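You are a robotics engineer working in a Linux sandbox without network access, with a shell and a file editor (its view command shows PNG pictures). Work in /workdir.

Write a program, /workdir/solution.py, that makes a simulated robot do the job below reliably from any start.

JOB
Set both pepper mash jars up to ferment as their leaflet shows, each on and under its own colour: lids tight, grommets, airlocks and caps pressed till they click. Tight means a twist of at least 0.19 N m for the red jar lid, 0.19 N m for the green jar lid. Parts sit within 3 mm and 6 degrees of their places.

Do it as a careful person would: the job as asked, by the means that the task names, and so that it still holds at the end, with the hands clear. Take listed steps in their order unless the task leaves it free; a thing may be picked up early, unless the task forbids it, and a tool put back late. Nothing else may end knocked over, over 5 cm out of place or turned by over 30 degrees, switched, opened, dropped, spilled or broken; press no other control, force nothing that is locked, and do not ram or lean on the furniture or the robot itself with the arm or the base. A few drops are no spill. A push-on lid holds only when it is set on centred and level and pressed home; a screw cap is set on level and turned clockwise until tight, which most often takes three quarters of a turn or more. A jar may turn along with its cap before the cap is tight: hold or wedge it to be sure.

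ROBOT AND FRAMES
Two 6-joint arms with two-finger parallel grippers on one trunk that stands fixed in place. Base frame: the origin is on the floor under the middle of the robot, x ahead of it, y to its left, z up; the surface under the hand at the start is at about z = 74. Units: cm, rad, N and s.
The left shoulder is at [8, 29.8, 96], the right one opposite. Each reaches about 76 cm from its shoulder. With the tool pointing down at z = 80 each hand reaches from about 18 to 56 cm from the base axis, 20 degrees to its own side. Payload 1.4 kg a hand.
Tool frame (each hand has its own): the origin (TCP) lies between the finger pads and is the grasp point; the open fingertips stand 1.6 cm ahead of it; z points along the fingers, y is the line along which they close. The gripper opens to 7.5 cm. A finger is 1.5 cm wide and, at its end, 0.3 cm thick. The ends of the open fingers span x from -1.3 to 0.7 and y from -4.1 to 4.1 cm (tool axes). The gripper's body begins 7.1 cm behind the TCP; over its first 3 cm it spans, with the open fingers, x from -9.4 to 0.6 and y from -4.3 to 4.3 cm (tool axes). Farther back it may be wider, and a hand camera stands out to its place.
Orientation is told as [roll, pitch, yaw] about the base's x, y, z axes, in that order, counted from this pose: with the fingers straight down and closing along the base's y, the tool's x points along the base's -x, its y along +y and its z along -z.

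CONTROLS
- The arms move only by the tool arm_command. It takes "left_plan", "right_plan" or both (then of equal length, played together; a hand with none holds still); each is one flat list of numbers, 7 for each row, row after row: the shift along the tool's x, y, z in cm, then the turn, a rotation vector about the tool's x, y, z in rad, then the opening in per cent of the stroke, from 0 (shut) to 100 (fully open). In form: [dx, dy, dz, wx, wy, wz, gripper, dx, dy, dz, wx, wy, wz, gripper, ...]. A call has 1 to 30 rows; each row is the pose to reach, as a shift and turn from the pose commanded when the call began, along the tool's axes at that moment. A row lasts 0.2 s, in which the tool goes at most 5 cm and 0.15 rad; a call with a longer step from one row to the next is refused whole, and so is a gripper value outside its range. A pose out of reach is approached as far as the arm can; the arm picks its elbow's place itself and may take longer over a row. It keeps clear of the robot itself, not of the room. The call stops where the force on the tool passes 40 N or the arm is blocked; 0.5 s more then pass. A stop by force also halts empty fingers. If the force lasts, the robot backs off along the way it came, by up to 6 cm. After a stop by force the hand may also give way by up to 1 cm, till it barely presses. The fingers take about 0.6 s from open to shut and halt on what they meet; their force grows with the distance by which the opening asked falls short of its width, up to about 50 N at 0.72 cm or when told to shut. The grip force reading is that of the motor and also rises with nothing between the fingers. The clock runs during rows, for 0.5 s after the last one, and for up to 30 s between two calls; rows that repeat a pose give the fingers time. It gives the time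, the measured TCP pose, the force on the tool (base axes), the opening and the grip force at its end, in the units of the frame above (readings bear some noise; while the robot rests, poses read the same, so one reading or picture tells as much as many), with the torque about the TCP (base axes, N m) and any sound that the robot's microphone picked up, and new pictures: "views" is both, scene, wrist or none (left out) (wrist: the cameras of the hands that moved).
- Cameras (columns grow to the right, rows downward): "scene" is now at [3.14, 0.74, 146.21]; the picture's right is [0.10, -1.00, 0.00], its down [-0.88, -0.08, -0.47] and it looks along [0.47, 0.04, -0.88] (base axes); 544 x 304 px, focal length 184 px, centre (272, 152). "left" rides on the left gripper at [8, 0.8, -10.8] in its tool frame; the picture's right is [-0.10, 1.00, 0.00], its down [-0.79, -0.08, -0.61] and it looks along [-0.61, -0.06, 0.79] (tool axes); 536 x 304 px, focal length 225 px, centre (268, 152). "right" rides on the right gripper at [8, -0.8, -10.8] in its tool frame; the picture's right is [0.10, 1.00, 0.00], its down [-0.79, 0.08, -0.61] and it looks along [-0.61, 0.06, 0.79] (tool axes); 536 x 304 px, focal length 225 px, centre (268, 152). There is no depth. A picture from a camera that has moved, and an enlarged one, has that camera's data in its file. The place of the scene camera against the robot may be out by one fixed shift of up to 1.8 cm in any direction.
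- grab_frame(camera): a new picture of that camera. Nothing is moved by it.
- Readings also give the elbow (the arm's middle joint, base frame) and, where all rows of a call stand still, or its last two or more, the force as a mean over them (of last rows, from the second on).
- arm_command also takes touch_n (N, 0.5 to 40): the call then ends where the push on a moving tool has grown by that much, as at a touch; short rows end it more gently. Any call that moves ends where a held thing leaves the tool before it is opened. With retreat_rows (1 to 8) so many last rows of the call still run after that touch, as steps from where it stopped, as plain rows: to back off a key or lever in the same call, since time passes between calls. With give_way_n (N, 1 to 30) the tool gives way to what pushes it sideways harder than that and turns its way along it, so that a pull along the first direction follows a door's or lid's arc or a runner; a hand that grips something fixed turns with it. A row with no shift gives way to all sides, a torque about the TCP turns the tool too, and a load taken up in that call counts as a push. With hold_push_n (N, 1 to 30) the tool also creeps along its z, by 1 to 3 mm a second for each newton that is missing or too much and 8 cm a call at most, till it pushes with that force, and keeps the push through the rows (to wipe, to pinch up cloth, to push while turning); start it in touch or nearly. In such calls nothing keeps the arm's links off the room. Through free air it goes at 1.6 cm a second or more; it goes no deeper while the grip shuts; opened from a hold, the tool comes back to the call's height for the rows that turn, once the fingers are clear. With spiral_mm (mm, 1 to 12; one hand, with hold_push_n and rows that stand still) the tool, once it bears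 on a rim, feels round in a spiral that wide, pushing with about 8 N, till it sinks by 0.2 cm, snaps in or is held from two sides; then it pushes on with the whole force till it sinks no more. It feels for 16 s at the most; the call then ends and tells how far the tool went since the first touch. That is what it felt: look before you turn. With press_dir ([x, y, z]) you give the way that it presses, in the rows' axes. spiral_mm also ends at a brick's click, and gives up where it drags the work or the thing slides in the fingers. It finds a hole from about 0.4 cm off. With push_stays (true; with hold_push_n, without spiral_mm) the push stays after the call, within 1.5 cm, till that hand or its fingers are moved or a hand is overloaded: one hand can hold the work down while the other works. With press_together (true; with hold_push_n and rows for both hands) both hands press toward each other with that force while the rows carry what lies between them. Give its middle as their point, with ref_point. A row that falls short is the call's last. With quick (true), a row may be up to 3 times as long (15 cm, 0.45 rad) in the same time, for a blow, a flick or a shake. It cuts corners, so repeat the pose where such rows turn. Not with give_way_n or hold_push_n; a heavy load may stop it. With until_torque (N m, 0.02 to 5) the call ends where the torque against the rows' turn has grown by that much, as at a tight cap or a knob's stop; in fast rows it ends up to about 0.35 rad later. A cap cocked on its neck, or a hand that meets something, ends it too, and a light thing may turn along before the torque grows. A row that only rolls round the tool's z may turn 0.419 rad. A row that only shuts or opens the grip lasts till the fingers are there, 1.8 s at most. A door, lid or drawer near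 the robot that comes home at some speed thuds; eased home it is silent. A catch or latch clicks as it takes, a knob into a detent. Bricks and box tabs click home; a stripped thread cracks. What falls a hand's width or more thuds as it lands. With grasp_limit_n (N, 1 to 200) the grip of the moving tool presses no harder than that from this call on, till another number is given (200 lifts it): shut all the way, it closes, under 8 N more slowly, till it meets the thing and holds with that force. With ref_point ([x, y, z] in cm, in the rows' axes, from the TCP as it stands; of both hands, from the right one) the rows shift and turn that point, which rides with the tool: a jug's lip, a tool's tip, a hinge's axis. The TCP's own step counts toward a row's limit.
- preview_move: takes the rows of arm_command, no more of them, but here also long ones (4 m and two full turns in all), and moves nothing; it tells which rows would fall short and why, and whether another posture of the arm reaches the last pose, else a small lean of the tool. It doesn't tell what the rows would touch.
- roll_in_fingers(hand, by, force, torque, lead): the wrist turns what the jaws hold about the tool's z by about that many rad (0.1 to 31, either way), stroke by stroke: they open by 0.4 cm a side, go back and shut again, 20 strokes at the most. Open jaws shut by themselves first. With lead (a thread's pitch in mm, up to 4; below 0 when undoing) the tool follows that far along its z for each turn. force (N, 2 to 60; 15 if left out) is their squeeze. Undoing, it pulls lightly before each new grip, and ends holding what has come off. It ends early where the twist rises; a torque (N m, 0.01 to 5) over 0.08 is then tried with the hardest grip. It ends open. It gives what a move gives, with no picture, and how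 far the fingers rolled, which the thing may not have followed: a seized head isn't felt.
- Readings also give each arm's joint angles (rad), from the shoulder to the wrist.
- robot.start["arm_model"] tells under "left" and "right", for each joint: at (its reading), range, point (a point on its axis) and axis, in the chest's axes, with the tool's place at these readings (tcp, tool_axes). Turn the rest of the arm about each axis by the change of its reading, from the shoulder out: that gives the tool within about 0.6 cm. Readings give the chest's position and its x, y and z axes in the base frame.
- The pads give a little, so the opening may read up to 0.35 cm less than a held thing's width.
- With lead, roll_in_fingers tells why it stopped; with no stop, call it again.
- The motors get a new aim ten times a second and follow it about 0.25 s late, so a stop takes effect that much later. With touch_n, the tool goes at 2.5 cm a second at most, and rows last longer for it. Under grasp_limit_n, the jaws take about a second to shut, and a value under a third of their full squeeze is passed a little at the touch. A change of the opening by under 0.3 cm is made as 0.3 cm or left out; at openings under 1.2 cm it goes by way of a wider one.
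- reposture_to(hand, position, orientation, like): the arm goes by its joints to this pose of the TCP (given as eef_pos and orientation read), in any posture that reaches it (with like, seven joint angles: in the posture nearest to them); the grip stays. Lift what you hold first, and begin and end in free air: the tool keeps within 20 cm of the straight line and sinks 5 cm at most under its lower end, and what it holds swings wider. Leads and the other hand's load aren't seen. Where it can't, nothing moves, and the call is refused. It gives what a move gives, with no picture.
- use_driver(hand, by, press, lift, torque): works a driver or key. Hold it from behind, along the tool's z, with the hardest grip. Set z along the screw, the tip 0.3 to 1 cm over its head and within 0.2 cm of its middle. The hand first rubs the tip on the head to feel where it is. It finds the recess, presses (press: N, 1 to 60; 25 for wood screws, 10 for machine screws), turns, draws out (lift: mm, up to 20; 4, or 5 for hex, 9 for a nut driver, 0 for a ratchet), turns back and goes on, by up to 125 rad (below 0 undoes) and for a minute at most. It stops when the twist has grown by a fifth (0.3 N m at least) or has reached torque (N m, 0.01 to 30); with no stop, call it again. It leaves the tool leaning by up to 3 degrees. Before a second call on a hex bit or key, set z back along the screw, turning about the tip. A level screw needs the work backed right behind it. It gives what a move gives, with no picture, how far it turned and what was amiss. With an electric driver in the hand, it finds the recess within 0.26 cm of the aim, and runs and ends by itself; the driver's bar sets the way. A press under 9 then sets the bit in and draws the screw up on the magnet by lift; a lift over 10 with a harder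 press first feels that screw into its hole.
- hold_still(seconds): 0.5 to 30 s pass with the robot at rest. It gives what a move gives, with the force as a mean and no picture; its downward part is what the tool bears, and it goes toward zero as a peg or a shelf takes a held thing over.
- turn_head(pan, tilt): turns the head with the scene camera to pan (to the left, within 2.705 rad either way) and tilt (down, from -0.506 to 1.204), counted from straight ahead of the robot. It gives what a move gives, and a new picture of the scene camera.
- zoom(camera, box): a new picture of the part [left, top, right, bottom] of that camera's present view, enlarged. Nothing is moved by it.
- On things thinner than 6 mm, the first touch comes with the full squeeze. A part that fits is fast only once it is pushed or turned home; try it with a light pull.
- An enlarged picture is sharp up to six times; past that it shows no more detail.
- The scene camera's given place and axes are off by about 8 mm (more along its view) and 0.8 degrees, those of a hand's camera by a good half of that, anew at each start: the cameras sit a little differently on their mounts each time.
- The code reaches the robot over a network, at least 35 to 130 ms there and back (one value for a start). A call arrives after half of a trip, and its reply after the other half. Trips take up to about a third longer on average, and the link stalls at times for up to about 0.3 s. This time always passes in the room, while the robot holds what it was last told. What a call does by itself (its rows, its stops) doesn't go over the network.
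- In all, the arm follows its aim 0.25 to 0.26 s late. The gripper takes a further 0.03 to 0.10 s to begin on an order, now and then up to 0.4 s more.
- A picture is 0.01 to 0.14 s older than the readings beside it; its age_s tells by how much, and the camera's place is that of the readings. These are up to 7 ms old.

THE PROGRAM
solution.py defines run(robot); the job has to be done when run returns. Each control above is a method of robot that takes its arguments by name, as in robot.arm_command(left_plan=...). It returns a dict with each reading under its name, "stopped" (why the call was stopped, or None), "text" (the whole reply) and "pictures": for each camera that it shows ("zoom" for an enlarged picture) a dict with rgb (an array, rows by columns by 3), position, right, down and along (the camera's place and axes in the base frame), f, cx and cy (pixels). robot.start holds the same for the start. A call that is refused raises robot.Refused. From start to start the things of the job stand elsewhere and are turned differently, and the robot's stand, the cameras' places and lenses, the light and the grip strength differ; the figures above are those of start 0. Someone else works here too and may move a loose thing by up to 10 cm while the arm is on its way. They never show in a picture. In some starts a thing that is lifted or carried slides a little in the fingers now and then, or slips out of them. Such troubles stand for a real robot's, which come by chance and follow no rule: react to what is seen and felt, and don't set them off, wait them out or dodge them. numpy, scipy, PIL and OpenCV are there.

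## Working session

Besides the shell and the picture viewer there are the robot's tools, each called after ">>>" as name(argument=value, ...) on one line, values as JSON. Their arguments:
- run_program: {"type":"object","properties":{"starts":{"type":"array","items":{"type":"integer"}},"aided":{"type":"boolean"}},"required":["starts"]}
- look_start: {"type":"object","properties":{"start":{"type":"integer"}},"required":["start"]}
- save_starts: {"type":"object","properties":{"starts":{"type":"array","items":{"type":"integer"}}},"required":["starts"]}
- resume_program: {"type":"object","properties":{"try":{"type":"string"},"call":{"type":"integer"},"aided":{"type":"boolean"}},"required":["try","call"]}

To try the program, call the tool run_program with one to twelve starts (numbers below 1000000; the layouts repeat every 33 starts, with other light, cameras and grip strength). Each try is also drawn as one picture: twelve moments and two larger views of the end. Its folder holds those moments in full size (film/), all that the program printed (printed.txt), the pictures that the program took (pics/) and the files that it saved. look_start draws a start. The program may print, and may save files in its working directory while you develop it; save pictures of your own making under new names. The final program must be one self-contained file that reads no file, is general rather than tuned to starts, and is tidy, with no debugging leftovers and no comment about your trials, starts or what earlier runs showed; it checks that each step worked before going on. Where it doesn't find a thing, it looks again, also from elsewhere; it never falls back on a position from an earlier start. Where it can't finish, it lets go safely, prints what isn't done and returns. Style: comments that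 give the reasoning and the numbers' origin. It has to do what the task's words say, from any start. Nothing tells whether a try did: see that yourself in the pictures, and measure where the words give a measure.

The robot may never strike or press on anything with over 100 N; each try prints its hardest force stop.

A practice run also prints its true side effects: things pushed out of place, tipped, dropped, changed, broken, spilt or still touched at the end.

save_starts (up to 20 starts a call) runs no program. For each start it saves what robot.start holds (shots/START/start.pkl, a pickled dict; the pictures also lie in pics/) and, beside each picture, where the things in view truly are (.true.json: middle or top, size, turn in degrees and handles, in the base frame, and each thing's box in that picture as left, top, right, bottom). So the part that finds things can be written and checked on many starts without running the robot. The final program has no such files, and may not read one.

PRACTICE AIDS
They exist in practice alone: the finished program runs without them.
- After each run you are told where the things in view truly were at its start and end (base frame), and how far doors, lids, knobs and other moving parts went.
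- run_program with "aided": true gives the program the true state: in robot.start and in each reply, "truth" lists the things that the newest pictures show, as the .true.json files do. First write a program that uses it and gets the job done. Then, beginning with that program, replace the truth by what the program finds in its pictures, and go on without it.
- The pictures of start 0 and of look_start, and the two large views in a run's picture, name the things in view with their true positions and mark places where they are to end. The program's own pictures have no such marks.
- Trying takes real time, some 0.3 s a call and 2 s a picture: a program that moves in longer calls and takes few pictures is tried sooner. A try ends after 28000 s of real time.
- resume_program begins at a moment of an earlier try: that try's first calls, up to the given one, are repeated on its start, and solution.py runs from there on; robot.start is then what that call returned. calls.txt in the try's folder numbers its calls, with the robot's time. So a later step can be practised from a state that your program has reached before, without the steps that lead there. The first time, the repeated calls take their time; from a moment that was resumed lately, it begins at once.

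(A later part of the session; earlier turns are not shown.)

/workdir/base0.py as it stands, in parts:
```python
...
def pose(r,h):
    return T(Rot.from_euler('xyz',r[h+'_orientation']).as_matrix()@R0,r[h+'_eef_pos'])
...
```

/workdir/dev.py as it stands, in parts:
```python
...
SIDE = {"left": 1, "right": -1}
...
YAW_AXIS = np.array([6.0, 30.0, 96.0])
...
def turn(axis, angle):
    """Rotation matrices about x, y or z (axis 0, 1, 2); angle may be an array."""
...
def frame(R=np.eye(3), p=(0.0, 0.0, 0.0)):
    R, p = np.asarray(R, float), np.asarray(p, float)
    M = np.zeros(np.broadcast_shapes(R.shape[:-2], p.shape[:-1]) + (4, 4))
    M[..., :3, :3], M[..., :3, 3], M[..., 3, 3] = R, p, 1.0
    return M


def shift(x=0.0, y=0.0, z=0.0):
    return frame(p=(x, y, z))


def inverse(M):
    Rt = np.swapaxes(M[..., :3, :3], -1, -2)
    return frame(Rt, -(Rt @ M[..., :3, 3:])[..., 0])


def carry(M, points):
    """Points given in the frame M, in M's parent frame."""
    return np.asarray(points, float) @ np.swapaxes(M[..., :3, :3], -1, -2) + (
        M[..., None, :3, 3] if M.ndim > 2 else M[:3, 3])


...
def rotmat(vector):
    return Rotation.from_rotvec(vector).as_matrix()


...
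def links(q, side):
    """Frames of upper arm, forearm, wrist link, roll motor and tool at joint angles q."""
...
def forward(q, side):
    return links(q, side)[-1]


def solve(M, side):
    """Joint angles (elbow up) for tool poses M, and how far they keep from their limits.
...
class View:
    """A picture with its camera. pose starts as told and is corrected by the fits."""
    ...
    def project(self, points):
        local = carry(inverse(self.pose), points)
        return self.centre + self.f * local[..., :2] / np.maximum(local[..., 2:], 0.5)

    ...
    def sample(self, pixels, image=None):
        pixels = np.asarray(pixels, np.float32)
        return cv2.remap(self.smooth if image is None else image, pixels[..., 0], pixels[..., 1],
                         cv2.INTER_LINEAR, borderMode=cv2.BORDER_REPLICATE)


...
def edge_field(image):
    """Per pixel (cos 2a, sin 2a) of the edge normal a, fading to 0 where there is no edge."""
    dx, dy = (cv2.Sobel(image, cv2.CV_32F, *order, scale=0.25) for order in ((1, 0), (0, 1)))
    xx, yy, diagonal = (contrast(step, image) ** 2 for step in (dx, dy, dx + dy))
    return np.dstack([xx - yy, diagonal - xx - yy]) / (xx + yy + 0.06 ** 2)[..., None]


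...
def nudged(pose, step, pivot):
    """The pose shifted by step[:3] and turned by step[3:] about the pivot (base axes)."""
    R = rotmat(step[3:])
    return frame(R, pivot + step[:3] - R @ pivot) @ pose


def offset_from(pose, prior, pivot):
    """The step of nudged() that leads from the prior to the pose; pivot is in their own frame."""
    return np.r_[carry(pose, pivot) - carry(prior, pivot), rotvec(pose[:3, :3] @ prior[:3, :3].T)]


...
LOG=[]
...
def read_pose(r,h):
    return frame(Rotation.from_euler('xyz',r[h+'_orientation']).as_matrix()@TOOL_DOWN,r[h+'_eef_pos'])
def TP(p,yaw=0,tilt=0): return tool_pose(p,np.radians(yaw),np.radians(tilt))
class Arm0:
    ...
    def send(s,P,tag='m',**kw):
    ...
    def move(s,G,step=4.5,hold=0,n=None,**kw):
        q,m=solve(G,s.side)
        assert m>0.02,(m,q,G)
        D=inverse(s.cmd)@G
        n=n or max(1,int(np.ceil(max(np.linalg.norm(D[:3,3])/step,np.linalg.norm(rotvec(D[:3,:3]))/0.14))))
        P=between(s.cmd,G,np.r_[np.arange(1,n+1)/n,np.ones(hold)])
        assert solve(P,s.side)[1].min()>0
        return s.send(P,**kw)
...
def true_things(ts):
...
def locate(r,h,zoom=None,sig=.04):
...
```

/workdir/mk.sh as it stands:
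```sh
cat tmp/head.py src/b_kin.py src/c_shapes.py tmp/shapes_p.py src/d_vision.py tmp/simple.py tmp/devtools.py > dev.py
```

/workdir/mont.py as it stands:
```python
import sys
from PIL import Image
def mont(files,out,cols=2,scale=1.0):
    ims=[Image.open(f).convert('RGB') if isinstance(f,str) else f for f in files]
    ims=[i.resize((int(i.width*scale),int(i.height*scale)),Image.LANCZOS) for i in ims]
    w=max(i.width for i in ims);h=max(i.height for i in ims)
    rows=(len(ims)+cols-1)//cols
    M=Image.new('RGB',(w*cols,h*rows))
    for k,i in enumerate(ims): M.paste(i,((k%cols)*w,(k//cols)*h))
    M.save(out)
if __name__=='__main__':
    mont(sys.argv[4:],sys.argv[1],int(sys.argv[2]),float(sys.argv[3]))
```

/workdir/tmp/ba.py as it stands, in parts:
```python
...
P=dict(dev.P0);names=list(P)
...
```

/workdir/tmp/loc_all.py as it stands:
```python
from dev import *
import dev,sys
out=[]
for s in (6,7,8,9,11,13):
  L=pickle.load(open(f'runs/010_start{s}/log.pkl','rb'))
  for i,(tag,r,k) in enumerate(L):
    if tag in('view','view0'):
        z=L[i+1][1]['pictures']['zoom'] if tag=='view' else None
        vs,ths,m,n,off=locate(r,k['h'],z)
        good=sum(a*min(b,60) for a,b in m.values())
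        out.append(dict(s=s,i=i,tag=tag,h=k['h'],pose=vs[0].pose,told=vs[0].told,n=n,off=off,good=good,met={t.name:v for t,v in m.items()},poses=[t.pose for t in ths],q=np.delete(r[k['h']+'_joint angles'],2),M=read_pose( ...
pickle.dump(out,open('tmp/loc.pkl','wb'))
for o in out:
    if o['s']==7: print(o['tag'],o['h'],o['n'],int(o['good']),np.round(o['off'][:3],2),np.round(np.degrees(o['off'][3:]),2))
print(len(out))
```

View /workdir/tmp/a.png

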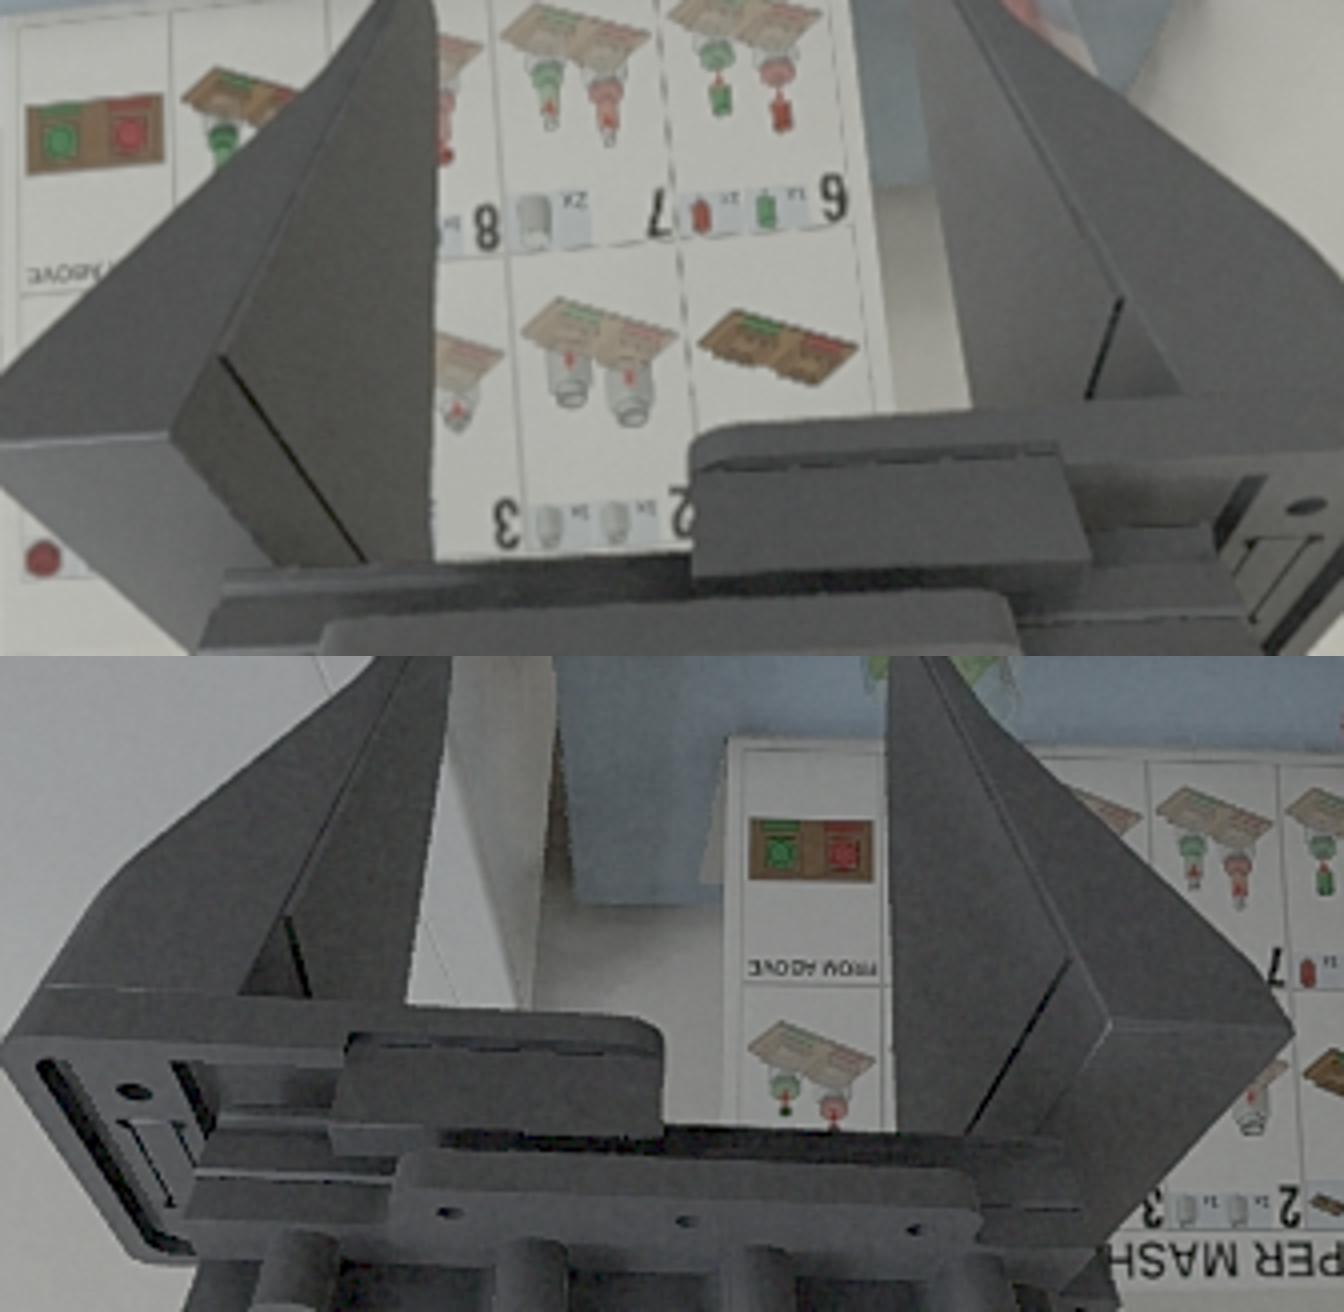

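```bash
cd /workdir && OMP_NUM_THREADS=1 ./py tmp/loc_all.py >/dev/null; cat > tmp/em.py <<'E'
from dev import *
from scipy.optimize import least_squares
loc=pickle.load(open('tmp/loc.pkl','rb'))
def grav(q,side):
    F=links(q,side)
    pts=[(carry(F[0],[0,0,13]),1.2),(carry(F[1],[0,0,12]),1.0),(F[2][:3,3],.4),(F[3][:3,3],.4),(carry(F[4],[-4.4,0,-9]),.9)]
    ax=[F[0][:3,1],F[1][:3,1],F[2][:3,1],-side*F[3][:3,:3]@turn(2,0)[:,0],]
    out=[]
    for j,(a,o) in enumerate(zip(ax,[F[0][:3,3],F[1][:3,3],F[2][:3,3],F[3][:3,3]])):
        out.append(sum(a@np.cross(p-o,[0,0,-m*9.8])/100 for p,m in pts[j+(j>=2):]))
    return np.array([0]+out+[0])
np.set_printoptions(precision=2,suppress=True,linewidth=200)
res={}
for mode in ('offs','offs+sag','offs+sag+scale','offs+sag+base'):
  allr=[]
  for s in (6,7,8,9,11,13):
    for h in ('left','right'):
        O=[o for o in loc if o['s']==s and o['h']==h and o['good']>140]
        O=[o for o in O if o['tag']=='view']+[o for o in O if o['tag']=='view0'][:2]
        sd=SIDE[h];X0=inverse(O[0]['M'])@O[0]['told']
        G=[grav(o['q'],sd) for o in O];qm=np.mean([o['q'] for o in O],0)
        def model(p,o,g):
            q=o['q']+p[:6]
            if 'sag' in mode: q=q+p[12:18]*g
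            if 'scale' in mode: q=q+p[18:24]*(o['q']-qm)
            T=forward(q,sd)@inverse(forward(o['q'],sd))@o['M']
            if 'base' in mode: T=nudged(T,p[18:24]*[10,10,10,.3,.3,.3],YAW_AXIS*[1,sd,1])
            return T@X0@frame(rotmat(p[9:12]),p[6:9])
        sig=np.r_[[.03]*6,[.3]*3,[.006]*3,[.01]*6,[.02]*6]
        def f(p):
            r=[]
            for o,g in zip(O,G):
                C=model(p,o,g);pv=carry(inverse(o['told']),o['M'][:3,3])
                r.append(offset_from(C,o['pose'],pv)/np.r_[[.1]*3,[.004]*3])
            return np.r_[np.ravel(r),p/sig]
        F=least_squares(f,np.zeros(24),loss='soft_l1',f_scale=2)
        r=F.fun[:-24].reshape(-1,6)*np.r_[[.1]*3,[.004*57.3]*3];allr.append(r)
        res[mode,s,h]=F.x
        if mode=='offs+sag': print(s,h[0],len(O),np.degrees(F.x[:6]),F.x[6:9],np.degrees(F.x[9:12]),np.degrees(F.x[13:17]))
  r=np.concatenate(allr);print(mode,'rms',np.sqrt((r**2).mean(0)),'med',np.median(np.abs(r),0))
pickle.dump(res,open('tmp/em.pkl','wb'))
E
OMP_NUM_THREADS=1 ./py tmp/em.py
```

```text
offs rms [0.16 0.22 0.16 0.26 0.29 0.26] med [0.06 0.1  0.1  0.16 0.15 0.14]
6 l 8 [ 0.35 -1.4   0.24 -0.82  2.12  3.02] [-0.05 -0.02  0.64] [ 0.13  0.04 -0.07] [0.07 0.14 0.25 0.03]
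6 r 7 [-0.9   0.44  0.38  0.45  0.05  1.19] [ 0.13 -0.22  0.46] [1.08 0.11 0.1 ] [-0.01 -0.09  0.3  -0.28]
7 l 8 [ 0.9   0.46  0.19 -0.95  1.63 -1.63] [-0.14  0.36  0.34] [0.33 0.18 0.29] [-0.04  0.06  0.1   0.21]
7 r 7 [-1.15 -0.26  2.43 -0.02 -1.41  1.78] [-0.22 -0.06 -0.59] [-0.07  0.21  0.35] [ 0.01 -0.36  0.79 -0.13]
8 l 8 [-0.28  0.   -1.13  1.02  0.6   3.13] [-0.41 -0.18  0.28] [-0.23 -0.39 -0.28] [-0.01  0.19 -0.23  0.64]
8 r 8 [-0.43  1.91  0.81  1.5   1.06 -0.8 ] [ 0.2  -0.12  0.88] [0.21 0.7  0.28] [-0.13 -0.36  0.84  0.1 ]
9 l 8 [ 0.46 -2.67  1.78 -1.39  0.69  0.78] [ 0.05 -0.22  0.03] [0.26 0.39 0.21] [ 0.15 -0.07  0.47  0.38]
9 r 6 [-0.02  1.57  0.16  1.42  2.2  -3.84] [0.48 0.4  0.81] [ 0.54  0.07 -0.23] [-0.04 -0.14  0.29  0.4 ]
11 l 6 [ 0.37 -1.38  1.   -1.    0.62  0.45] [-0.27  0.05  0.08] [0.15 0.3  0.31] [ 0.06 -0.02  0.23  0.53]
11 r 10 [-0.77  1.39  1.54  2.82  0.02 -1.03] [ 0.36 -0.13  0.22] [-0.04  0.22  0.  ] [-0.02 -0.57  0.84  0.1 ]
13 l 12 [-0.16 -1.44  1.94 -0.47 -0.23  0.21] [ 0.02  0.02 -0.67] [0.41 0.17 0.1 ] [ 0.07 -0.22  0.34  0.25]
13 r 7 [-0.34  2.34 -1.72  2.84  0.42  0.57] [-0.26  0.24 -0.86] [-0.02  0.11  0.21] [-0.09 -0.09  0.62  0.13]
offs+sag rms [0.15 0.22 0.1  0.26 0.29 0.25] med [0.06 0.09 0.06 0.17 0.17 0.16]
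offs+sag+scale rms [0.13 0.17 0.09 0.25 0.27 0.24] med [0.06 0.07 0.06 0.16 0.17 0.17]
offs+sag+base rms [0.15 0.16 0.07 0.19 0.26 0.23] med [0.06 0.05 0.04 0.11 0.13 0.14]
```

```bash
cd /workdir
cat > tmp/stiff.py <<'E'
from dev import *
np.set_printoptions(precision=3,suppress=True,linewidth=200)
def jac(q,sd):
    T=forward(q,sd);return np.array([offset_from(forward(q+1e-5*e,sd),T,np.zeros(3))/1e-5 for e in np.eye(6)]).T
X=[];Y=[];Q=[]
for s in (6,7,8,9,11,13):
  L=pickle.load(open(f'runs/010_start{s}/log.pkl','rb'))
  for tag,r,k in L:
    if 'cmd' in k:
        h=k['h'];sd=SIDE[h];q=solve(read_pose(r,h),sd)[0];qc=solve(k['cmd'],sd)[0]
        J=jac(q,sd);J[:3]/=100
        X.append(qc-q);Y.append(J.T@np.r_[r[h+'_contact_force'],r[h+'_moment']]);Q.append(np.r_[q,sd])
X=np.array(X);Y=np.array(Y)
for j in range(6):
    a=np.polyfit(X[:,j],Y[:,j],1);print(j,a,np.std(Y[:,j]-np.polyval(a,X[:,j])),np.percentile(X[:,j]*1000,[2,10,25,50,75,90,98]))
print(r['text'])
E
./py tmp/stiff.py
```

```text
0 [-7.208 -0.023] 0.3656781295606014 [-44.268 -11.58   -5.608  -1.262   3.946   7.299  11.296]
1 [21.751  0.263] 0.535222134908394 [-34.531 -16.811 -11.005  -2.941  10.062  14.033  19.02 ]
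2 [-64.885   0.348] 1.1589419452691256 [-24.681 -17.025 -12.523  -6.09    9.311  15.179  38.38 ]
3 [23.074  0.194] 1.0094455434075527 [-16.114  -9.288  -3.524   3.011   8.658  12.386  18.398]
4 [ 5.248 -0.004] 0.17440893653996015 [-14.944  -9.47   -6.391  -2.113   5.95    9.094  15.791]
5 [-3.698  0.013] 0.13166970357054275 [-14.669 -10.755  -7.007  -0.904   6.176  11.609  38.55 ]
clock: 75.1
left_eef_pos: [24.14, 30.98, 112.96]
left_orientation: [0.007, -0.665, 0.002]
left_contact_force: [0.8, -0.9, -0.8]
left_moment: [0.02, -0.02, 0.0]
left_finger_gap: 7.49
left_grasp_force: 0.1
left_joint angles: [-0.075, -0.574, 0.0, 1.677, 1.375, 1.532, -0.058]
left_elbow: [-6.31, 29.08, 118.2]
right_eef_pos: [24.19, -33.03, 112.72]
right_orientation: [0.002, -0.651, 0.002]
right_contact_force: [0.4, 2.6, -4.1]
right_moment: [-0.02, -0.08, -0.09]
right_finger_gap: 7.49
right_grasp_force: 0.0
right_joint angles: [-0.255, -0.55, 0.0, 1.67, 1.388, 1.415, -0.206]
right_elbow: [-5.4, -27.0, 118.5]
right joints allow a turn about the tool's z of: [2.618, -2.094]
chest position: [0.0, -0.02, 96.02]
chest axes: [[1.0, 0.0, 0.0], [0.0, 1.0, 0.0], [0.0, 0.0, 1.0]]
head pan, tilt: [0.129, 0.979]
```

```bash
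cd /workdir && cat > tmp/e1.py <<'E'
def run(robot):
    A=Arm0(robot,'left');B=Arm0(robot,'right');rng=np.random.default_rng(int(robot.start['left_eef_pos'][0]*100))
    B.move(TP([24,-33,113],0,38))
    qm=lambda:solve(read_pose(A.r,'left'),1)[0]
    A.grip=0
    ths=true_things(robot.start['truth'])
    for lean,p in ((15,[44,15,90]),(40,[58,10,92])):
        G=TP(p,-20,lean);A.move(G);q0=solve(G,1)[0]
        for i in range(70):
            q=qm();u=rng.uniform(-1,1,6)*np.array([20,40,40,30,25,25])/1000+(q0-q)*.3
            n=1 if i%2 else 4
            qc=solve(A.cmd,1)[0]
            A.send(forward(qc+(q+u-qc)*(np.arange(1,n+1)/n)[:,None],1),tag='step%d'%n)
    A.move(TP([40,15,92],0,15))
    best=max(((x,y) for x in range(38,47) for y in range(0,32)),key=lambda p:min(np.hypot(*(t.pose[:2,3]-(p[0]-d,p[1])))-t.shape.size for t in ths for d in (0,4,10)))
    print(best)
    for lean in (0,30):
        G=TP([*best,79],0,lean);A.move(shift(0,0,10)@G);A.move(G,views='wrist',tag='p%d'%lean)
        r=A.move(shift(0,0,-6)@G,n=12,touch_n=4,views='wrist',tag='p%d'%lean);print(r['text'][:300])
        G=A.cmd
        for d in (1,2,3,4,5,6):
            r=A.move(shift(0,0,-d)@G,n=2,hold=2,views='wrist',tag='p%d'%lean)
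            print(d,r['left_eef_pos'],r['left_orientation'],r['left_mean force'],r['left_moment'])
            if r['stopped']: break
        A.move(shift(0,0,1.5)@G,n=4,tag='p%d'%lean)
        for f in (10,25):
            r=A.send(np.array([A.cmd]*10),hold_push_n=f,press_dir=list(A.cmd[:3,:3].T@[0,0,-1]),views='wrist',tag='h%d'%lean);print(r['stopped'],r['text'][:500].split('right_eef')[0],r['text'].split('head pan')[1])
        A.cmd=read_pose(r,'left');A.move(shift(0,0,12)@A.cmd,tag='up');print(A.r['left_eef_pos'],A.cmd[:3,3])
    pickle.dump(LOG,open('log.pkl','wb'))
E
cat > ex.sh <<'E'
cat dev.py $1 | grep -v "^from mont" > solution.py
E
sh mk.sh; sh ex.sh tmp/e1.py
```

```text
(no output)
```

>>> run_program(starts=[7,11], aided=true)

```text
start 7: the program crashed; ended at 115 s after 107 calls; force stops 0; side effects: none; picture: runs/011_start7/film.png
truly, at the start (base frame, cm): jar stand middle [49.6, 11.2, 75.6], turned -92.0 degrees; red mash jar middle [37.4, 41.8, 78.6], turned -160.0 degrees; glass weight middle [46.5, 29.8, 75.1], turned 62.0 degrees; white airlock bell middle [51.5, 45.2, 75.5], turned 78.0 degrees; green mash jar middle [51.1, -7.6, 78.6], turned 167.0 degrees; glass weight middle [31.8, -18.8, 75.1], turned -76.0 degrees; white airlock bell middle [48.0, -18.4, 75.5], turned -104.0 degrees; red jar lid middle [37.7, 7.7, 74.9], turned 180.0 degrees; red grommet middle [61.4, 31.5, 74.8], turned 104.0 degrees; red airlock middle [61.2, 23.3, 75.7], turned 96.0 degrees; red airlock cap middle [37.2, 15.1, 74.8], turned -58.0 degrees; green jar lid middle [32.0, -8.0, 74.9], turned -72.0 degrees; green grommet middle [29.9, 11.0, 74.8], turned 167.0 degrees; green airlock middle [38.7, -2.5, 75.7], turned 90.0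 degrees; green airlock cap middle [40.4, -12.5, 74.8], turned -73.0 degrees; airlock rack middle [54.0, 38.5, 75.2], turned -90.0 degrees
truly, at the end (base frame, cm): jar stand middle [49.6, 11.2, 75.6], turned -92.0 degrees; red mash jar middle [37.4, 41.8, 78.6], turned -160.0 degrees; glass weight middle [46.5, 29.8, 75.1], turned 62.0 degrees; white airlock bell middle [51.5, 45.2, 75.5], turned 78.0 degrees; green mash jar middle [51.1, -7.6, 78.6], turned 167.0 degrees; glass weight middle [31.8, -18.8, 75.1], turned -76.0 degrees; white airlock bell middle [48.0, -18.4, 75.5], turned -104.0 degrees; red jar lid middle [37.7, 7.7, 74.9], turned 180.0 degrees; red grommet middle [61.4, 31.5, 74.8], turned 104.0 degrees; red airlock middle [61.2, 23.3, 75.7], turned 96.0 degrees; red airlock cap middle [37.2, 15.1, 74.8], turned -58.0 degrees; green jar lid middle [32.0, -8.0, 74.9], turned -72.0 degrees; green grommet middle [29.9, 11.0, 74.8], turned 167.0 degrees; green airlock middle [38.7, -2.5, 75.7], turned 90.0 degrees; green airlock cap middle [40.4, -12.5, 74.8], turned -73.0 degrees; airlock leaflet middle [75.2, 5.7, 87.3], turned -91.0 degrees
Traceback (most recent call last):
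  File "solution.py", line 598, in run
    A.send(forward(qc+(q+u-qc)*(np.arange(1,n+1)/n)[:,None],1),tag='step%d'%n)
    ~~~~~~^^^^^^^^^^^^^^^^^^^^^^^^^^^^^^^^^^^^^^^^^^^^^^^^^^^^^^^^^^^^^^^^^^^^
  File "solution.py", line 524, in send
    s.r=s.robot.arm_command(**{s.h+'_plan':rows.ravel().tolist()},**kw)
        ~~~~~~~~~~~~~~~~~~~^^^^^^^^^^^^^^^^^^^^^^^^^^^^^^^^^^^^^^^^^^^^
Refused: row 1 steps farther than a row can; nothing moved

start 11: the program ran to its end; ended at 208 s after 169 calls; force stops 2, the hardest at 41 N; side effects: none; picture: runs/011_start11/film.png
truly, at the start (base frame, cm): jar stand middle [61.3, 5.5, 75.6], turned -83.0 degrees; red mash jar middle [64.6, 23.5, 78.6], turned -70.0 degrees; glass weight middle [44.6, 0.5, 75.1], turned 90.0 degrees; white airlock bell middle [56.1, 27.2, 75.5], turned -72.0 degrees; green mash jar middle [55.1, -23.4, 78.6], turned -103.0 degrees; glass weight middle [41.5, -24.9, 75.1], turned -56.0 degrees; white airlock bell middle [41.7, -17.7, 75.5], turned 11.0 degrees; red jar lid middle [43.0, 14.3, 74.9], turned 75.0 degrees; red grommet middle [41.2, -9.4, 74.8], turned -140.0 degrees; red airlock middle [45.3, 24.8, 75.7], turned -178.0 degrees; red airlock cap middle [46.9, 34.9, 74.8], turned -20.0 degrees; green jar lid middle [54.2, -14.2, 74.9], turned -52.0 degrees; green grommet middle [49.0, -6.2, 74.8], turned 74.0 degrees; green airlock middle [71.4, -19.2, 75.7], turned 38.0 degrees; green airlock cap middle [67.5, -13.7, 74.8], turned -163.0 degrees; airlock rack middle [64.0, 33.5, 75.2], turned -90.0 degrees
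truly, at the end (base frame, cm): jar stand middle [61.3, 5.5, 75.6], turned -83.0 degrees; red mash jar middle [64.6, 23.5, 78.6], turned -70.0 degrees; glass weight middle [44.6, 0.5, 75.1], turned 90.0 degrees; white airlock bell middle [56.1, 27.2, 75.5], turned -72.0 degrees; green mash jar middle [55.1, -23.4, 78.6], turned -103.0 degrees; glass weight middle [41.5, -24.9, 75.1], turned -56.0 degrees; white airlock bell middle [41.7, -17.7, 75.5], turned 11.0 degrees; red jar lid middle [43.0, 14.3, 74.9], turned 75.0 degrees; red grommet middle [41.2, -9.4, 74.8], turned -140.0 degrees; red airlock middle [45.3, 24.8, 75.7], turned -178.0 degrees; green jar lid middle [54.2, -14.2, 74.9], turned -52.0 degrees; green grommet middle [49.0, -6.2, 74.8], turned 74.0 degrees; green airlock middle [71.4, -19.2, 75.7], turned 38.0 degrees; green airlock cap middle [67.5, -13.7, 74.8], turned -163.0 degrees; airlock rack middle [63.2, -21.6, 75.2], turned -95.0 degrees; airlock rack middle [64.0, 33.5, 75.2], turned -90.0 degrees
one clock: 187.1
left_eef_pos: [38.53, 5.63, 75.56]
left_orientation: [-0.014, -0.01, -0.006]
left_contact_force: [-5.4, 5.3, 24.0]
left_mean force: [-5.25, 4.51, 19.1]
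left_moment: [0.06, -0.03, 0.03]
left_finger_gap: 0.0
left_grasp_force: 40.6
left_joint angles: [0.581, 0.88, 0.0, 1.48, 0.764, 1.566, 0.576]
left_elbow: [24.69, 17.7, 112.8]
 , tilt: [-0.044, 0.986]
[37.95, 5.8, 81.49] [38.53  5.63 87.56]
STOP stopped in row 3 (left hand): the force on the tool passed its limit at 40 N (the readings are from after the stop); the commanded pose is now the measured one
STOP stopped in row 4 (left hand): the force on the tool changed by as much as was asked; the commanded pose now lies on the row's line, as far along as the tool got
clock: 192.6
left_eef_pos: [37.9, 5.84, 75.62]
left_orientation: [0.004, -0.536, 0.0]
left_contact_force: [-1.4, 0.1, 0.5]
left_moment: [-0.04, -0.07, 0.03]
left_finger_gap: 0.0
left_grasp_force: 0.1
left_joint angles: [0.728, 0.593, 0.0, 2.066, 0.066, 1.92, 0.653]
left_elbow: [18.49, 18.91, 117.9]

1 [37.93, 5.89, 75.57] [0.004, -0.536, 0.0] [-3.27, 1.96, 6.88] [-0.06, 0.05, 0.07]
2 [37.94, 5.87, 75.54] [0.004, -0.536, -0.002] [-6.43, 3.7, 14.33] [0.0, 0.06, 0.08]
3 [37.89, 5.86, 75.48] [0.014, -0.539, -0.012] [-10.21, 5.82, 22.16] [-0.04, 0.12, 0.08]
4 [37.91, 5.85, 75.41] [0.028, -0.548, -0.026] [-13.79, 6.47, 29.42] [-0.01, 0.04, 0.11]
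STOP stopped in row 4 (left hand): the force on the tool passed its limit at 41 N (the readings are from after the stop); the commanded pose is now the measured one
5 [37.89, 5.88, 75.61] [0.054, -0.555, -0.049] [-15.54, 6.98, 35.07] [0.1, 0.01, -0.02]
None clock: 203.7
left_eef_pos: [37.96, 5.59, 75.53]
left_orientation: [-0.002, -0.541, 0.002]
left_contact_force: [-5.6, 2.9, 13.5]
left_mean force: [-2.74, 1.09, 7.76]
left_moment: [-0.02, 0.08, 0.04]
left_finger_gap: 0.0
left_grasp_force: 0.0
left_joint angles: [0.731, 0.599, 0.0, 2.065, 0.058, 1.922, 0.656]
left_elbow: [18.59, 18.7, 117.82]
 , tilt: [-0.044, 0.986]
stops so far: 2, the hardest at 41 N
None clock: 206.4
left_eef_pos: [37.94, 5.56, 75.44]
left_orientation: [0.012, -0.548, -0.012]
left_contact_force: [-12.4, 6.1, 26.9]
left_mean force: [-10.35, 4.82, 24.5]
left_moment: [-0.08, 0.09, 0.1]
left_finger_gap: 0.0
left_grasp_force: 0.1
left_joint angles: [0.738, 0.604, 0.0, 2.065, 0.052, 1.934, 0.651]
left_elbow: [18.61, 18.6, 117.7]
 , tilt: [-0.044, 0.986]
stops so far: 2, the hardest at 41 N
[38.03, 5.96, 83.25] [37.94  5.56 87.44]
```

```bash
cd /workdir && cat > tmp/stiff.py <<'E'
from dev import *
import matplotlib;matplotlib.use('Agg');import matplotlib.pyplot as plt
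np.set_printoptions(precision=3,suppress=True,linewidth=200)
def jac(q,sd):
    T=forward(q,sd);return np.array([offset_from(forward(q+1e-5*e,sd),T,np.zeros(3))/1e-5 for e in np.eye(6)]).T
L=pickle.load(open(f'runs/011_start11/log.pkl','rb'))
fig,ax=plt.subplots(3,6,figsize=(18,10));qp=None;n=0
for tag,r,k in L:
    if k['h']!='left': continue
    q=solve(read_pose(r,'left'),1)[0];qc=solve(k['cmd'],1)[0]
    if tag.startswith('step'):
        n+=1
        for j in range(6):
            ax[0,j].plot(1000*(qc-qp)[j],1000*(q-qp)[j],'o' if tag=='step1' else 'x',color='b' if n<=70 else 'r',ms=4)
            J=jac(q,1);J[:3]/=100;tau=J.T@np.r_[r['left_contact_force'],r['left_moment']]
            ax[1,j].plot(1000*(qc-q)[j],tau[j],'.',color='b' if n<=70 else 'r')
    if tag[0]=='p' and 'left_mean force' in r and not r['stopped']:
        J=jac(q,1);J[:3]/=100;tau=J.T@np.r_[r['left_mean force'],r['left_moment']]
        for j in range(6): ax[2,j].plot(1000*(qc-q)[j],tau[j],'o',color='b' if tag=='p0' else 'r')
        vs,ths,m,nn,off=locate(r,'left');print(tag,1000*(qc-q),tau,nn,off[:3],np.degrees(off[3:]))
    qp=q
for a in ax.ravel(): a.grid()
plt.tight_layout();plt.savefig('tmp/a.png',dpi=85)
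E
./py tmp/stiff.py
```

```text
Traceback (most recent call last):
  File "/workdir/tmp/stiff.py", line 2, in <module>
    import matplotlib;matplotlib.use('Agg');import matplotlib.pyplot as plt
    ^^^^^^^^^^^^^^^^^
ModuleNotFoundError: No module named 'matplotlib'
```

View /workdir/tmp/a.png

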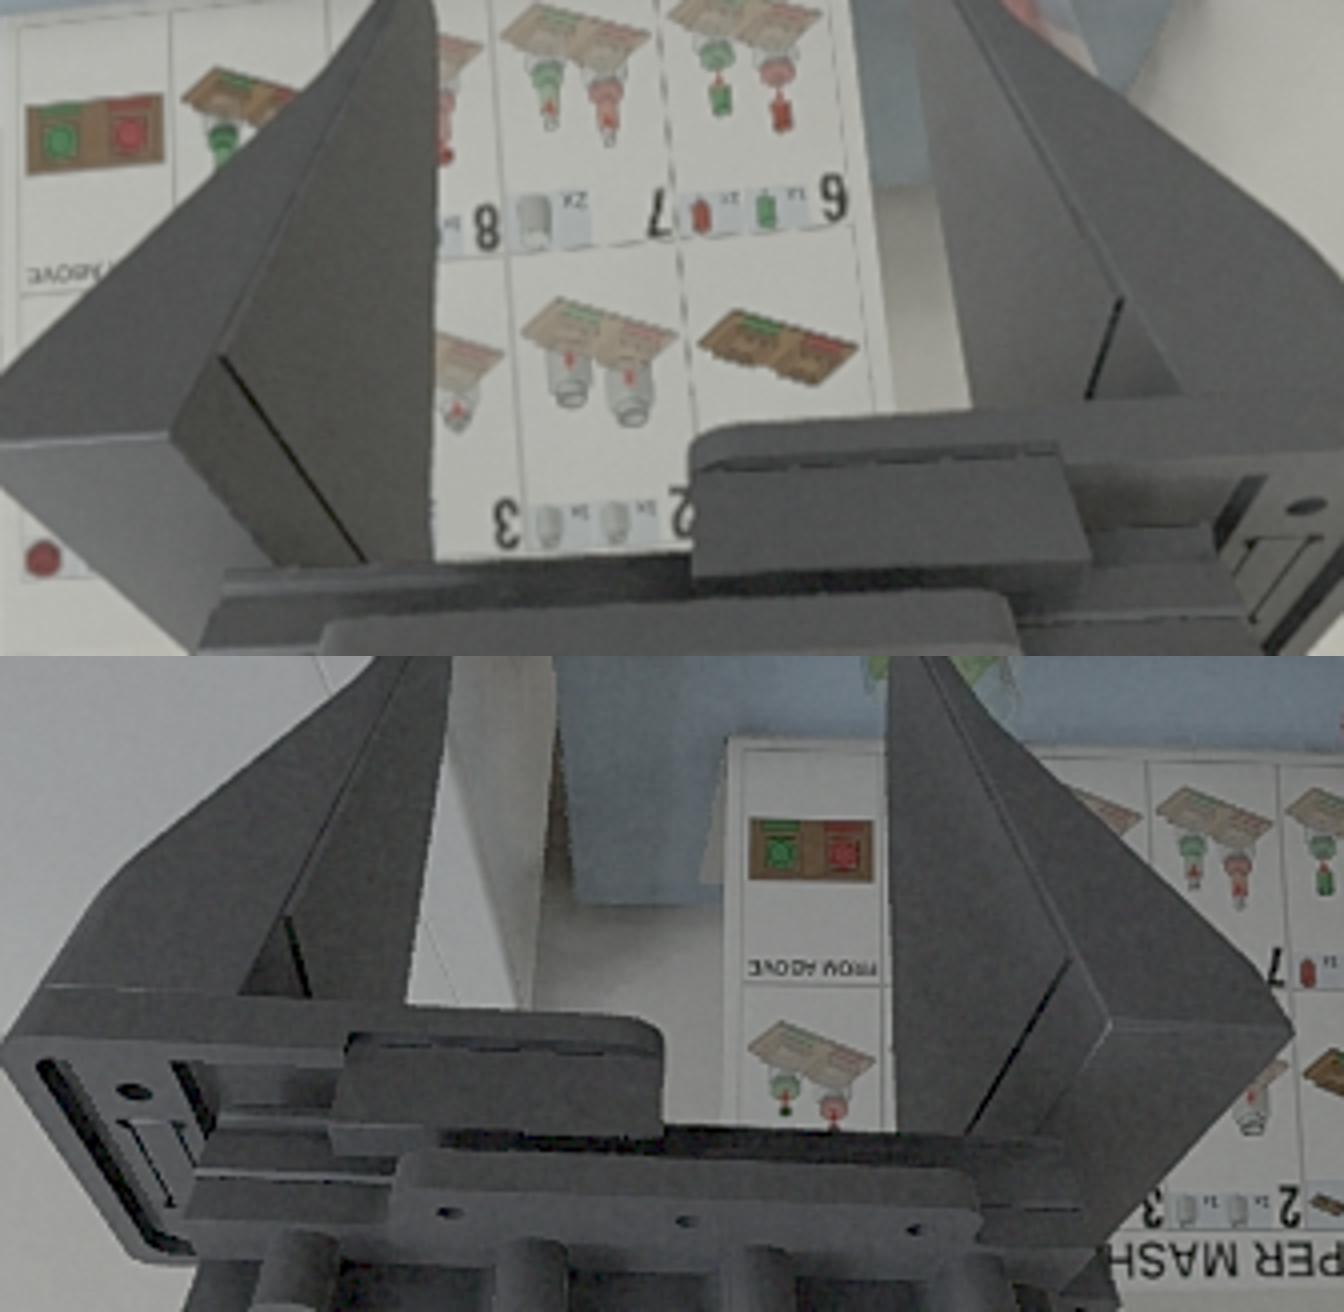

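```bash
cd /workdir && cat > plot.py <<'E'
import numpy as np
from PIL import Image,ImageDraw
class Plots:
    def __init__(s,r,c,w=290,h=270): s.r,s.c,s.w,s.h=r,c,w,h;s.d={}
    def add(s,i,j,x,y,col='blue'): s.d.setdefault((i,j),[]).append((x,y,col))
    def save(s,f='/workdir/tmp/a.png'):
        im=Image.new('RGB',(s.c*s.w,s.r*s.h),'white');d=ImageDraw.Draw(im)
        for (i,j),P in s.d.items():
            X=np.array([p[:2] for p in P],float);lo,hi=X.min(0),X.max(0);hi=np.maximum(hi,lo+1e-9)
            T=lambda x,y:(j*s.w+30+(x-lo[0])/(hi[0]-lo[0])*(s.w-40),i*s.h+s.h-20-(y-lo[1])/(hi[1]-lo[1])*(s.h-30))
            for a in (0,1):
                st=10**np.floor(np.log10((hi[a]-lo[a])/3));st*=5 if (hi[a]-lo[a])/st>16 else 2 if (hi[a]-lo[a])/st>8 else 1
                for v in np.arange(np.ceil(lo[a]/st),hi[a]/st)*st:
                    p,q=(T(v,lo[1]),T(v,hi[1])) if a==0 else (T(lo[0],v),T(hi[0],v))
                    d.line([p,q],fill='#999' if abs(v)<1e-9 else '#ddd');d.text((p[0]-8,p[1]+3) if a==0 else (p[0]-28,p[1]-5),'%g'%round(v,6),fill='black')
            for x,y,c in P:
                u=T(x,y);d.ellipse([u[0]-1.5,u[1]-1.5,u[0]+1.5,u[1]+1.5],fill=c)
        im.save(f)
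E
cat > tmp/stiff.py <<'E'
from dev import *
from plot import Plots
np.set_printoptions(precision=2,suppress=True,linewidth=200)
def jac(q,sd):
    T=forward(q,sd);return np.array([offset_from(forward(q+1e-5*e,sd),T,np.zeros(3))/1e-5 for e in np.eye(6)]).T
L=pickle.load(open(f'runs/011_start11/log.pkl','rb'))
pl=Plots(3,6);qp=None;n=0
for tag,r,k in L:
    if k['h']!='left': continue
    q=solve(read_pose(r,'left'),1)[0];qc=solve(k['cmd'],1)[0]
    J=jac(q,1);J[:3]/=100
    if tag.startswith('step'):
        n+=1;tau=J.T@np.r_[r['left_contact_force'],r['left_moment']]
        for j in range(6):
            pl.add(0,j,1000*(qc-qp)[j],1000*(q-qp)[j],[['blue','cyan'],['red','orange']][n>70][tag=='step4'])
            pl.add(1,j,1000*(qc-q)[j],tau[j],'blue' if n<=70 else 'red')
    if tag[0]=='p' and 'left_mean force' in r and not r['stopped']:
        tau=J.T@np.r_[r['left_mean force'],r['left_moment']]
        for j in range(6): pl.add(2,j,1000*(qc-q)[j],tau[j],'blue' if tag=='p0' else 'red')
        vs,ths,m,nn,off=locate(r,'left');print(tag,1000*(qc-q),tau,nn,off[:3],np.degrees(off[3:]))
    qp=q
pl.save()
E
./py tmp/stiff.py
```

```text
p0 [ -0.06  19.96   6.06 -26.02  -0.    -0.06] [-0.05 -1.37 -0.1   0.62 -0.07 -0.01] 7 [ 0.19 -0.05 -0.23] [ 0.75 -1.12  0.3 ]
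p0 [ -0.51  41.19   8.77 -49.96  -0.01  -0.51] [-0.06 -2.36  0.46  1.64 -0.14 -0.08] 7 [ 0.23 -0.03 -0.18] [ 0.72 -1.11  0.29]
p0 [ -0.09  61.73  13.36 -76.77   1.1   -0.1 ] [-0.03 -3.78 -0.19  1.84 -0.21 -0.09] 7 [ 0.24 -0.04 -0.14] [ 0.71 -1.13  0.29]
p0 [   1.83   82.54   16.8  -103.      7.21    2.8 ] [-0.18 -5.39 -0.97  1.95 -0.27 -0.09] 6 [ 0.25 -0.01 -0.1 ] [ 0.65 -1.13  0.31]
p0 [   2.18  100.48   25.33 -135.33   11.04    4.13] [-0.26 -6.61 -1.01  2.57 -0.3  -0.14] 6 [ 0.29  0.02 -0.09] [ 0.61 -1.1   0.36]
p0 [   4.83  119.7    30.23 -163.71   17.37    6.75] [-0.49 -8.29 -1.85  2.69 -0.33 -0.17] 6 [ 0.29  0.03 -0.06] [ 0.56 -1.12  0.38]
p30 [  1.57  28.7    2.85 -31.02   0.63   1.53] [ 0.09 -1.84 -0.01  0.43  0.09  0.  ] 10 [ 0.07 -0.09  0.06] [ 0.53 -1.12  0.05]
p30 [  1.54  58.19   5.43 -62.44   1.43   3.44] [ 0.29 -3.9  -0.19  0.81  0.26 -0.1 ] 10 [ 0.1  -0.09  0.09] [ 0.51 -1.18  0.04]
p30 [ -2.95  87.02   6.97 -94.85  -6.13   7.45] [ 0.53 -5.97 -0.16  1.32  0.35 -0.18] 9 [ 0.08 -0.1   0.17] [ 0.56 -1.26  0.01]
p30 [  -8.92  115.47    5.85 -120.68  -19.49   14.66] [ 1.16 -8.12 -0.54  1.53  0.44 -0.21] 10 [ 0.12 -0.06  0.23] [ 0.62 -1.36 -0.02]
```

View /workdir/tmp/a.png

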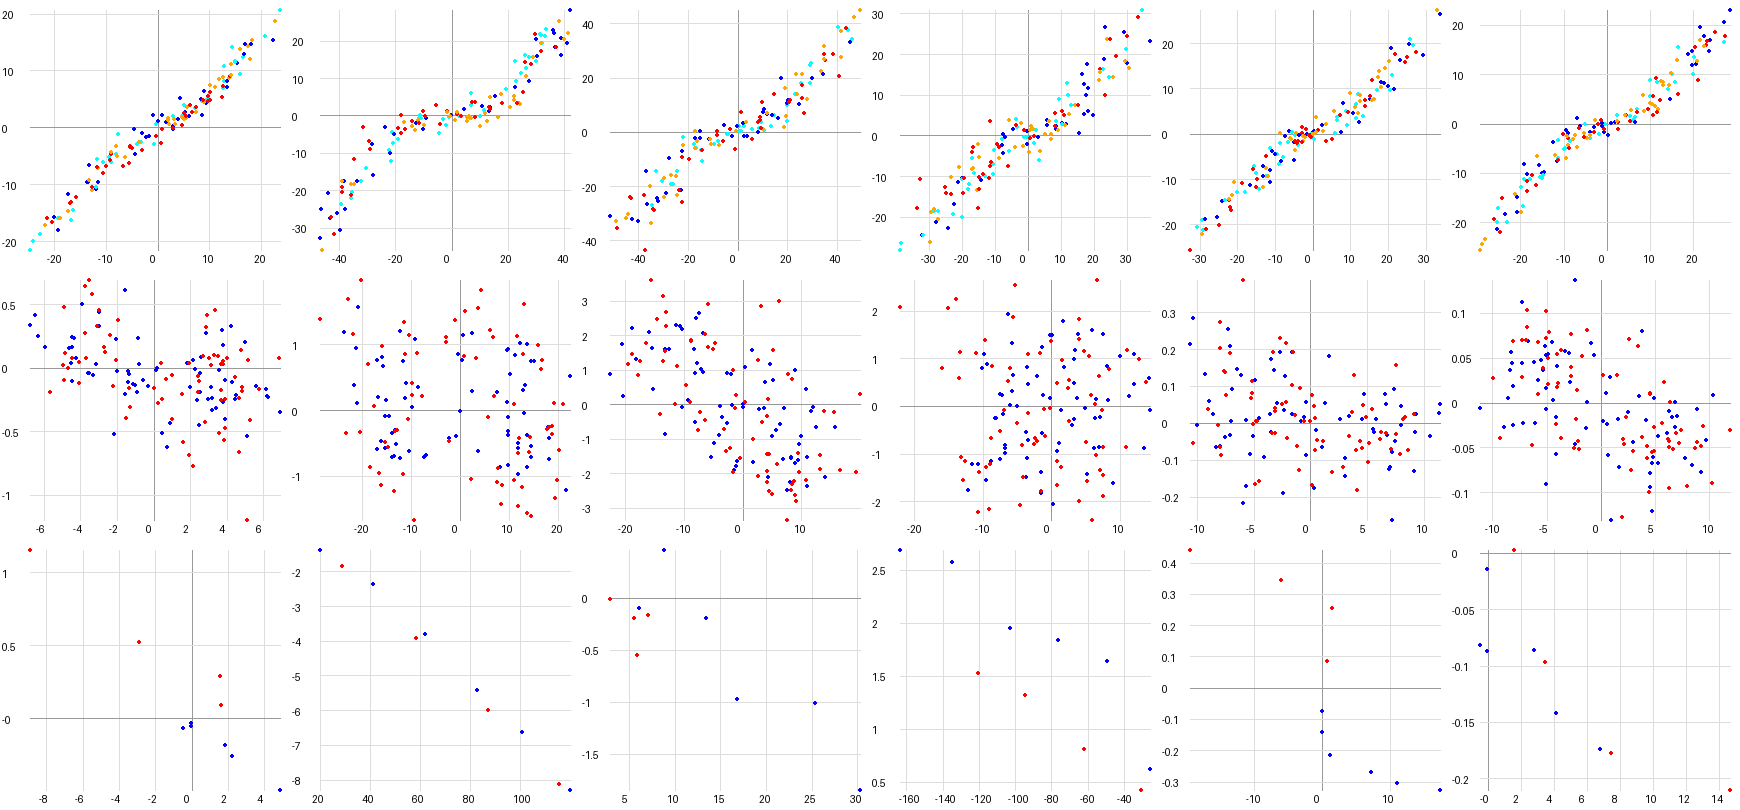

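```bash
cd /workdir
cat > tmp/fing.py <<'E'
from dev import *
loc=pickle.load(open('tmp/loc.pkl','rb'));em=pickle.load(open('tmp/em.pkl','rb'))
data={}
for s in (6,7,8,9,11,13):
  L=pickle.load(open(f'runs/010_start{s}/log.pkl','rb'))
  for h in ('left','right'):
    O=[o for o in loc if o['s']==s and o['h']==h and o['tag']=='view'];p=em['offs+sag',s,h]
    X0=inverse(O[0]['M'])@O[0]['told']
    data[s,h]=(X0,X0@frame(rotmat(p[9:12]),p[6:9]),[L[o['i']][1]['pictures'][h] for o in O])
pickle.dump(data,open('tmp/fing.pkl','wb'))
ims=[]
for key in ((11,'left'),(7,'left')):
    X0,X,pics=data[key];vs=[View(p) for p in pics]
    E=np.linalg.norm(np.mean([edge_field(v.smooth) for v in vs],0),axis=-1).astype(np.float32)
    v=vs[0];v.pose=X;k=40
    zs=np.arange(2.5,-6,-1/k)
    for sg in (-1,1):
        for plane in 'yx':
            a=np.arange(-7,2,1/k) if plane=='y' else np.arange(-1,4,1/k)
            A,Z=np.meshgrid(a,zs)
            P=np.dstack([A,np.full_like(A,sg*3.75),Z]) if plane=='y' else np.dstack([np.full_like(A,.65),sg*(3.75+A),Z])
            im=Image.fromarray((255*v.sample(v.project(P),E)).astype(np.uint8)).convert('RGB');d=ImageDraw.Draw(im)
            for x in range(-7,5):
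                for z in range(-6,3): d.point(((x-a[0])*k,(2.5-z)*k),fill='red');d.ellipse([(x-a[0])*k-1,(2.5-z)*k-1,(x-a[0])*k+1,(2.5-z)*k+1],fill='yellow' if x==0 or z==0 else 'red')
            ims.append(im)
mont(ims,'tmp/a.png',4)
E
./py tmp/fing.py
```

```text
(no output)
```

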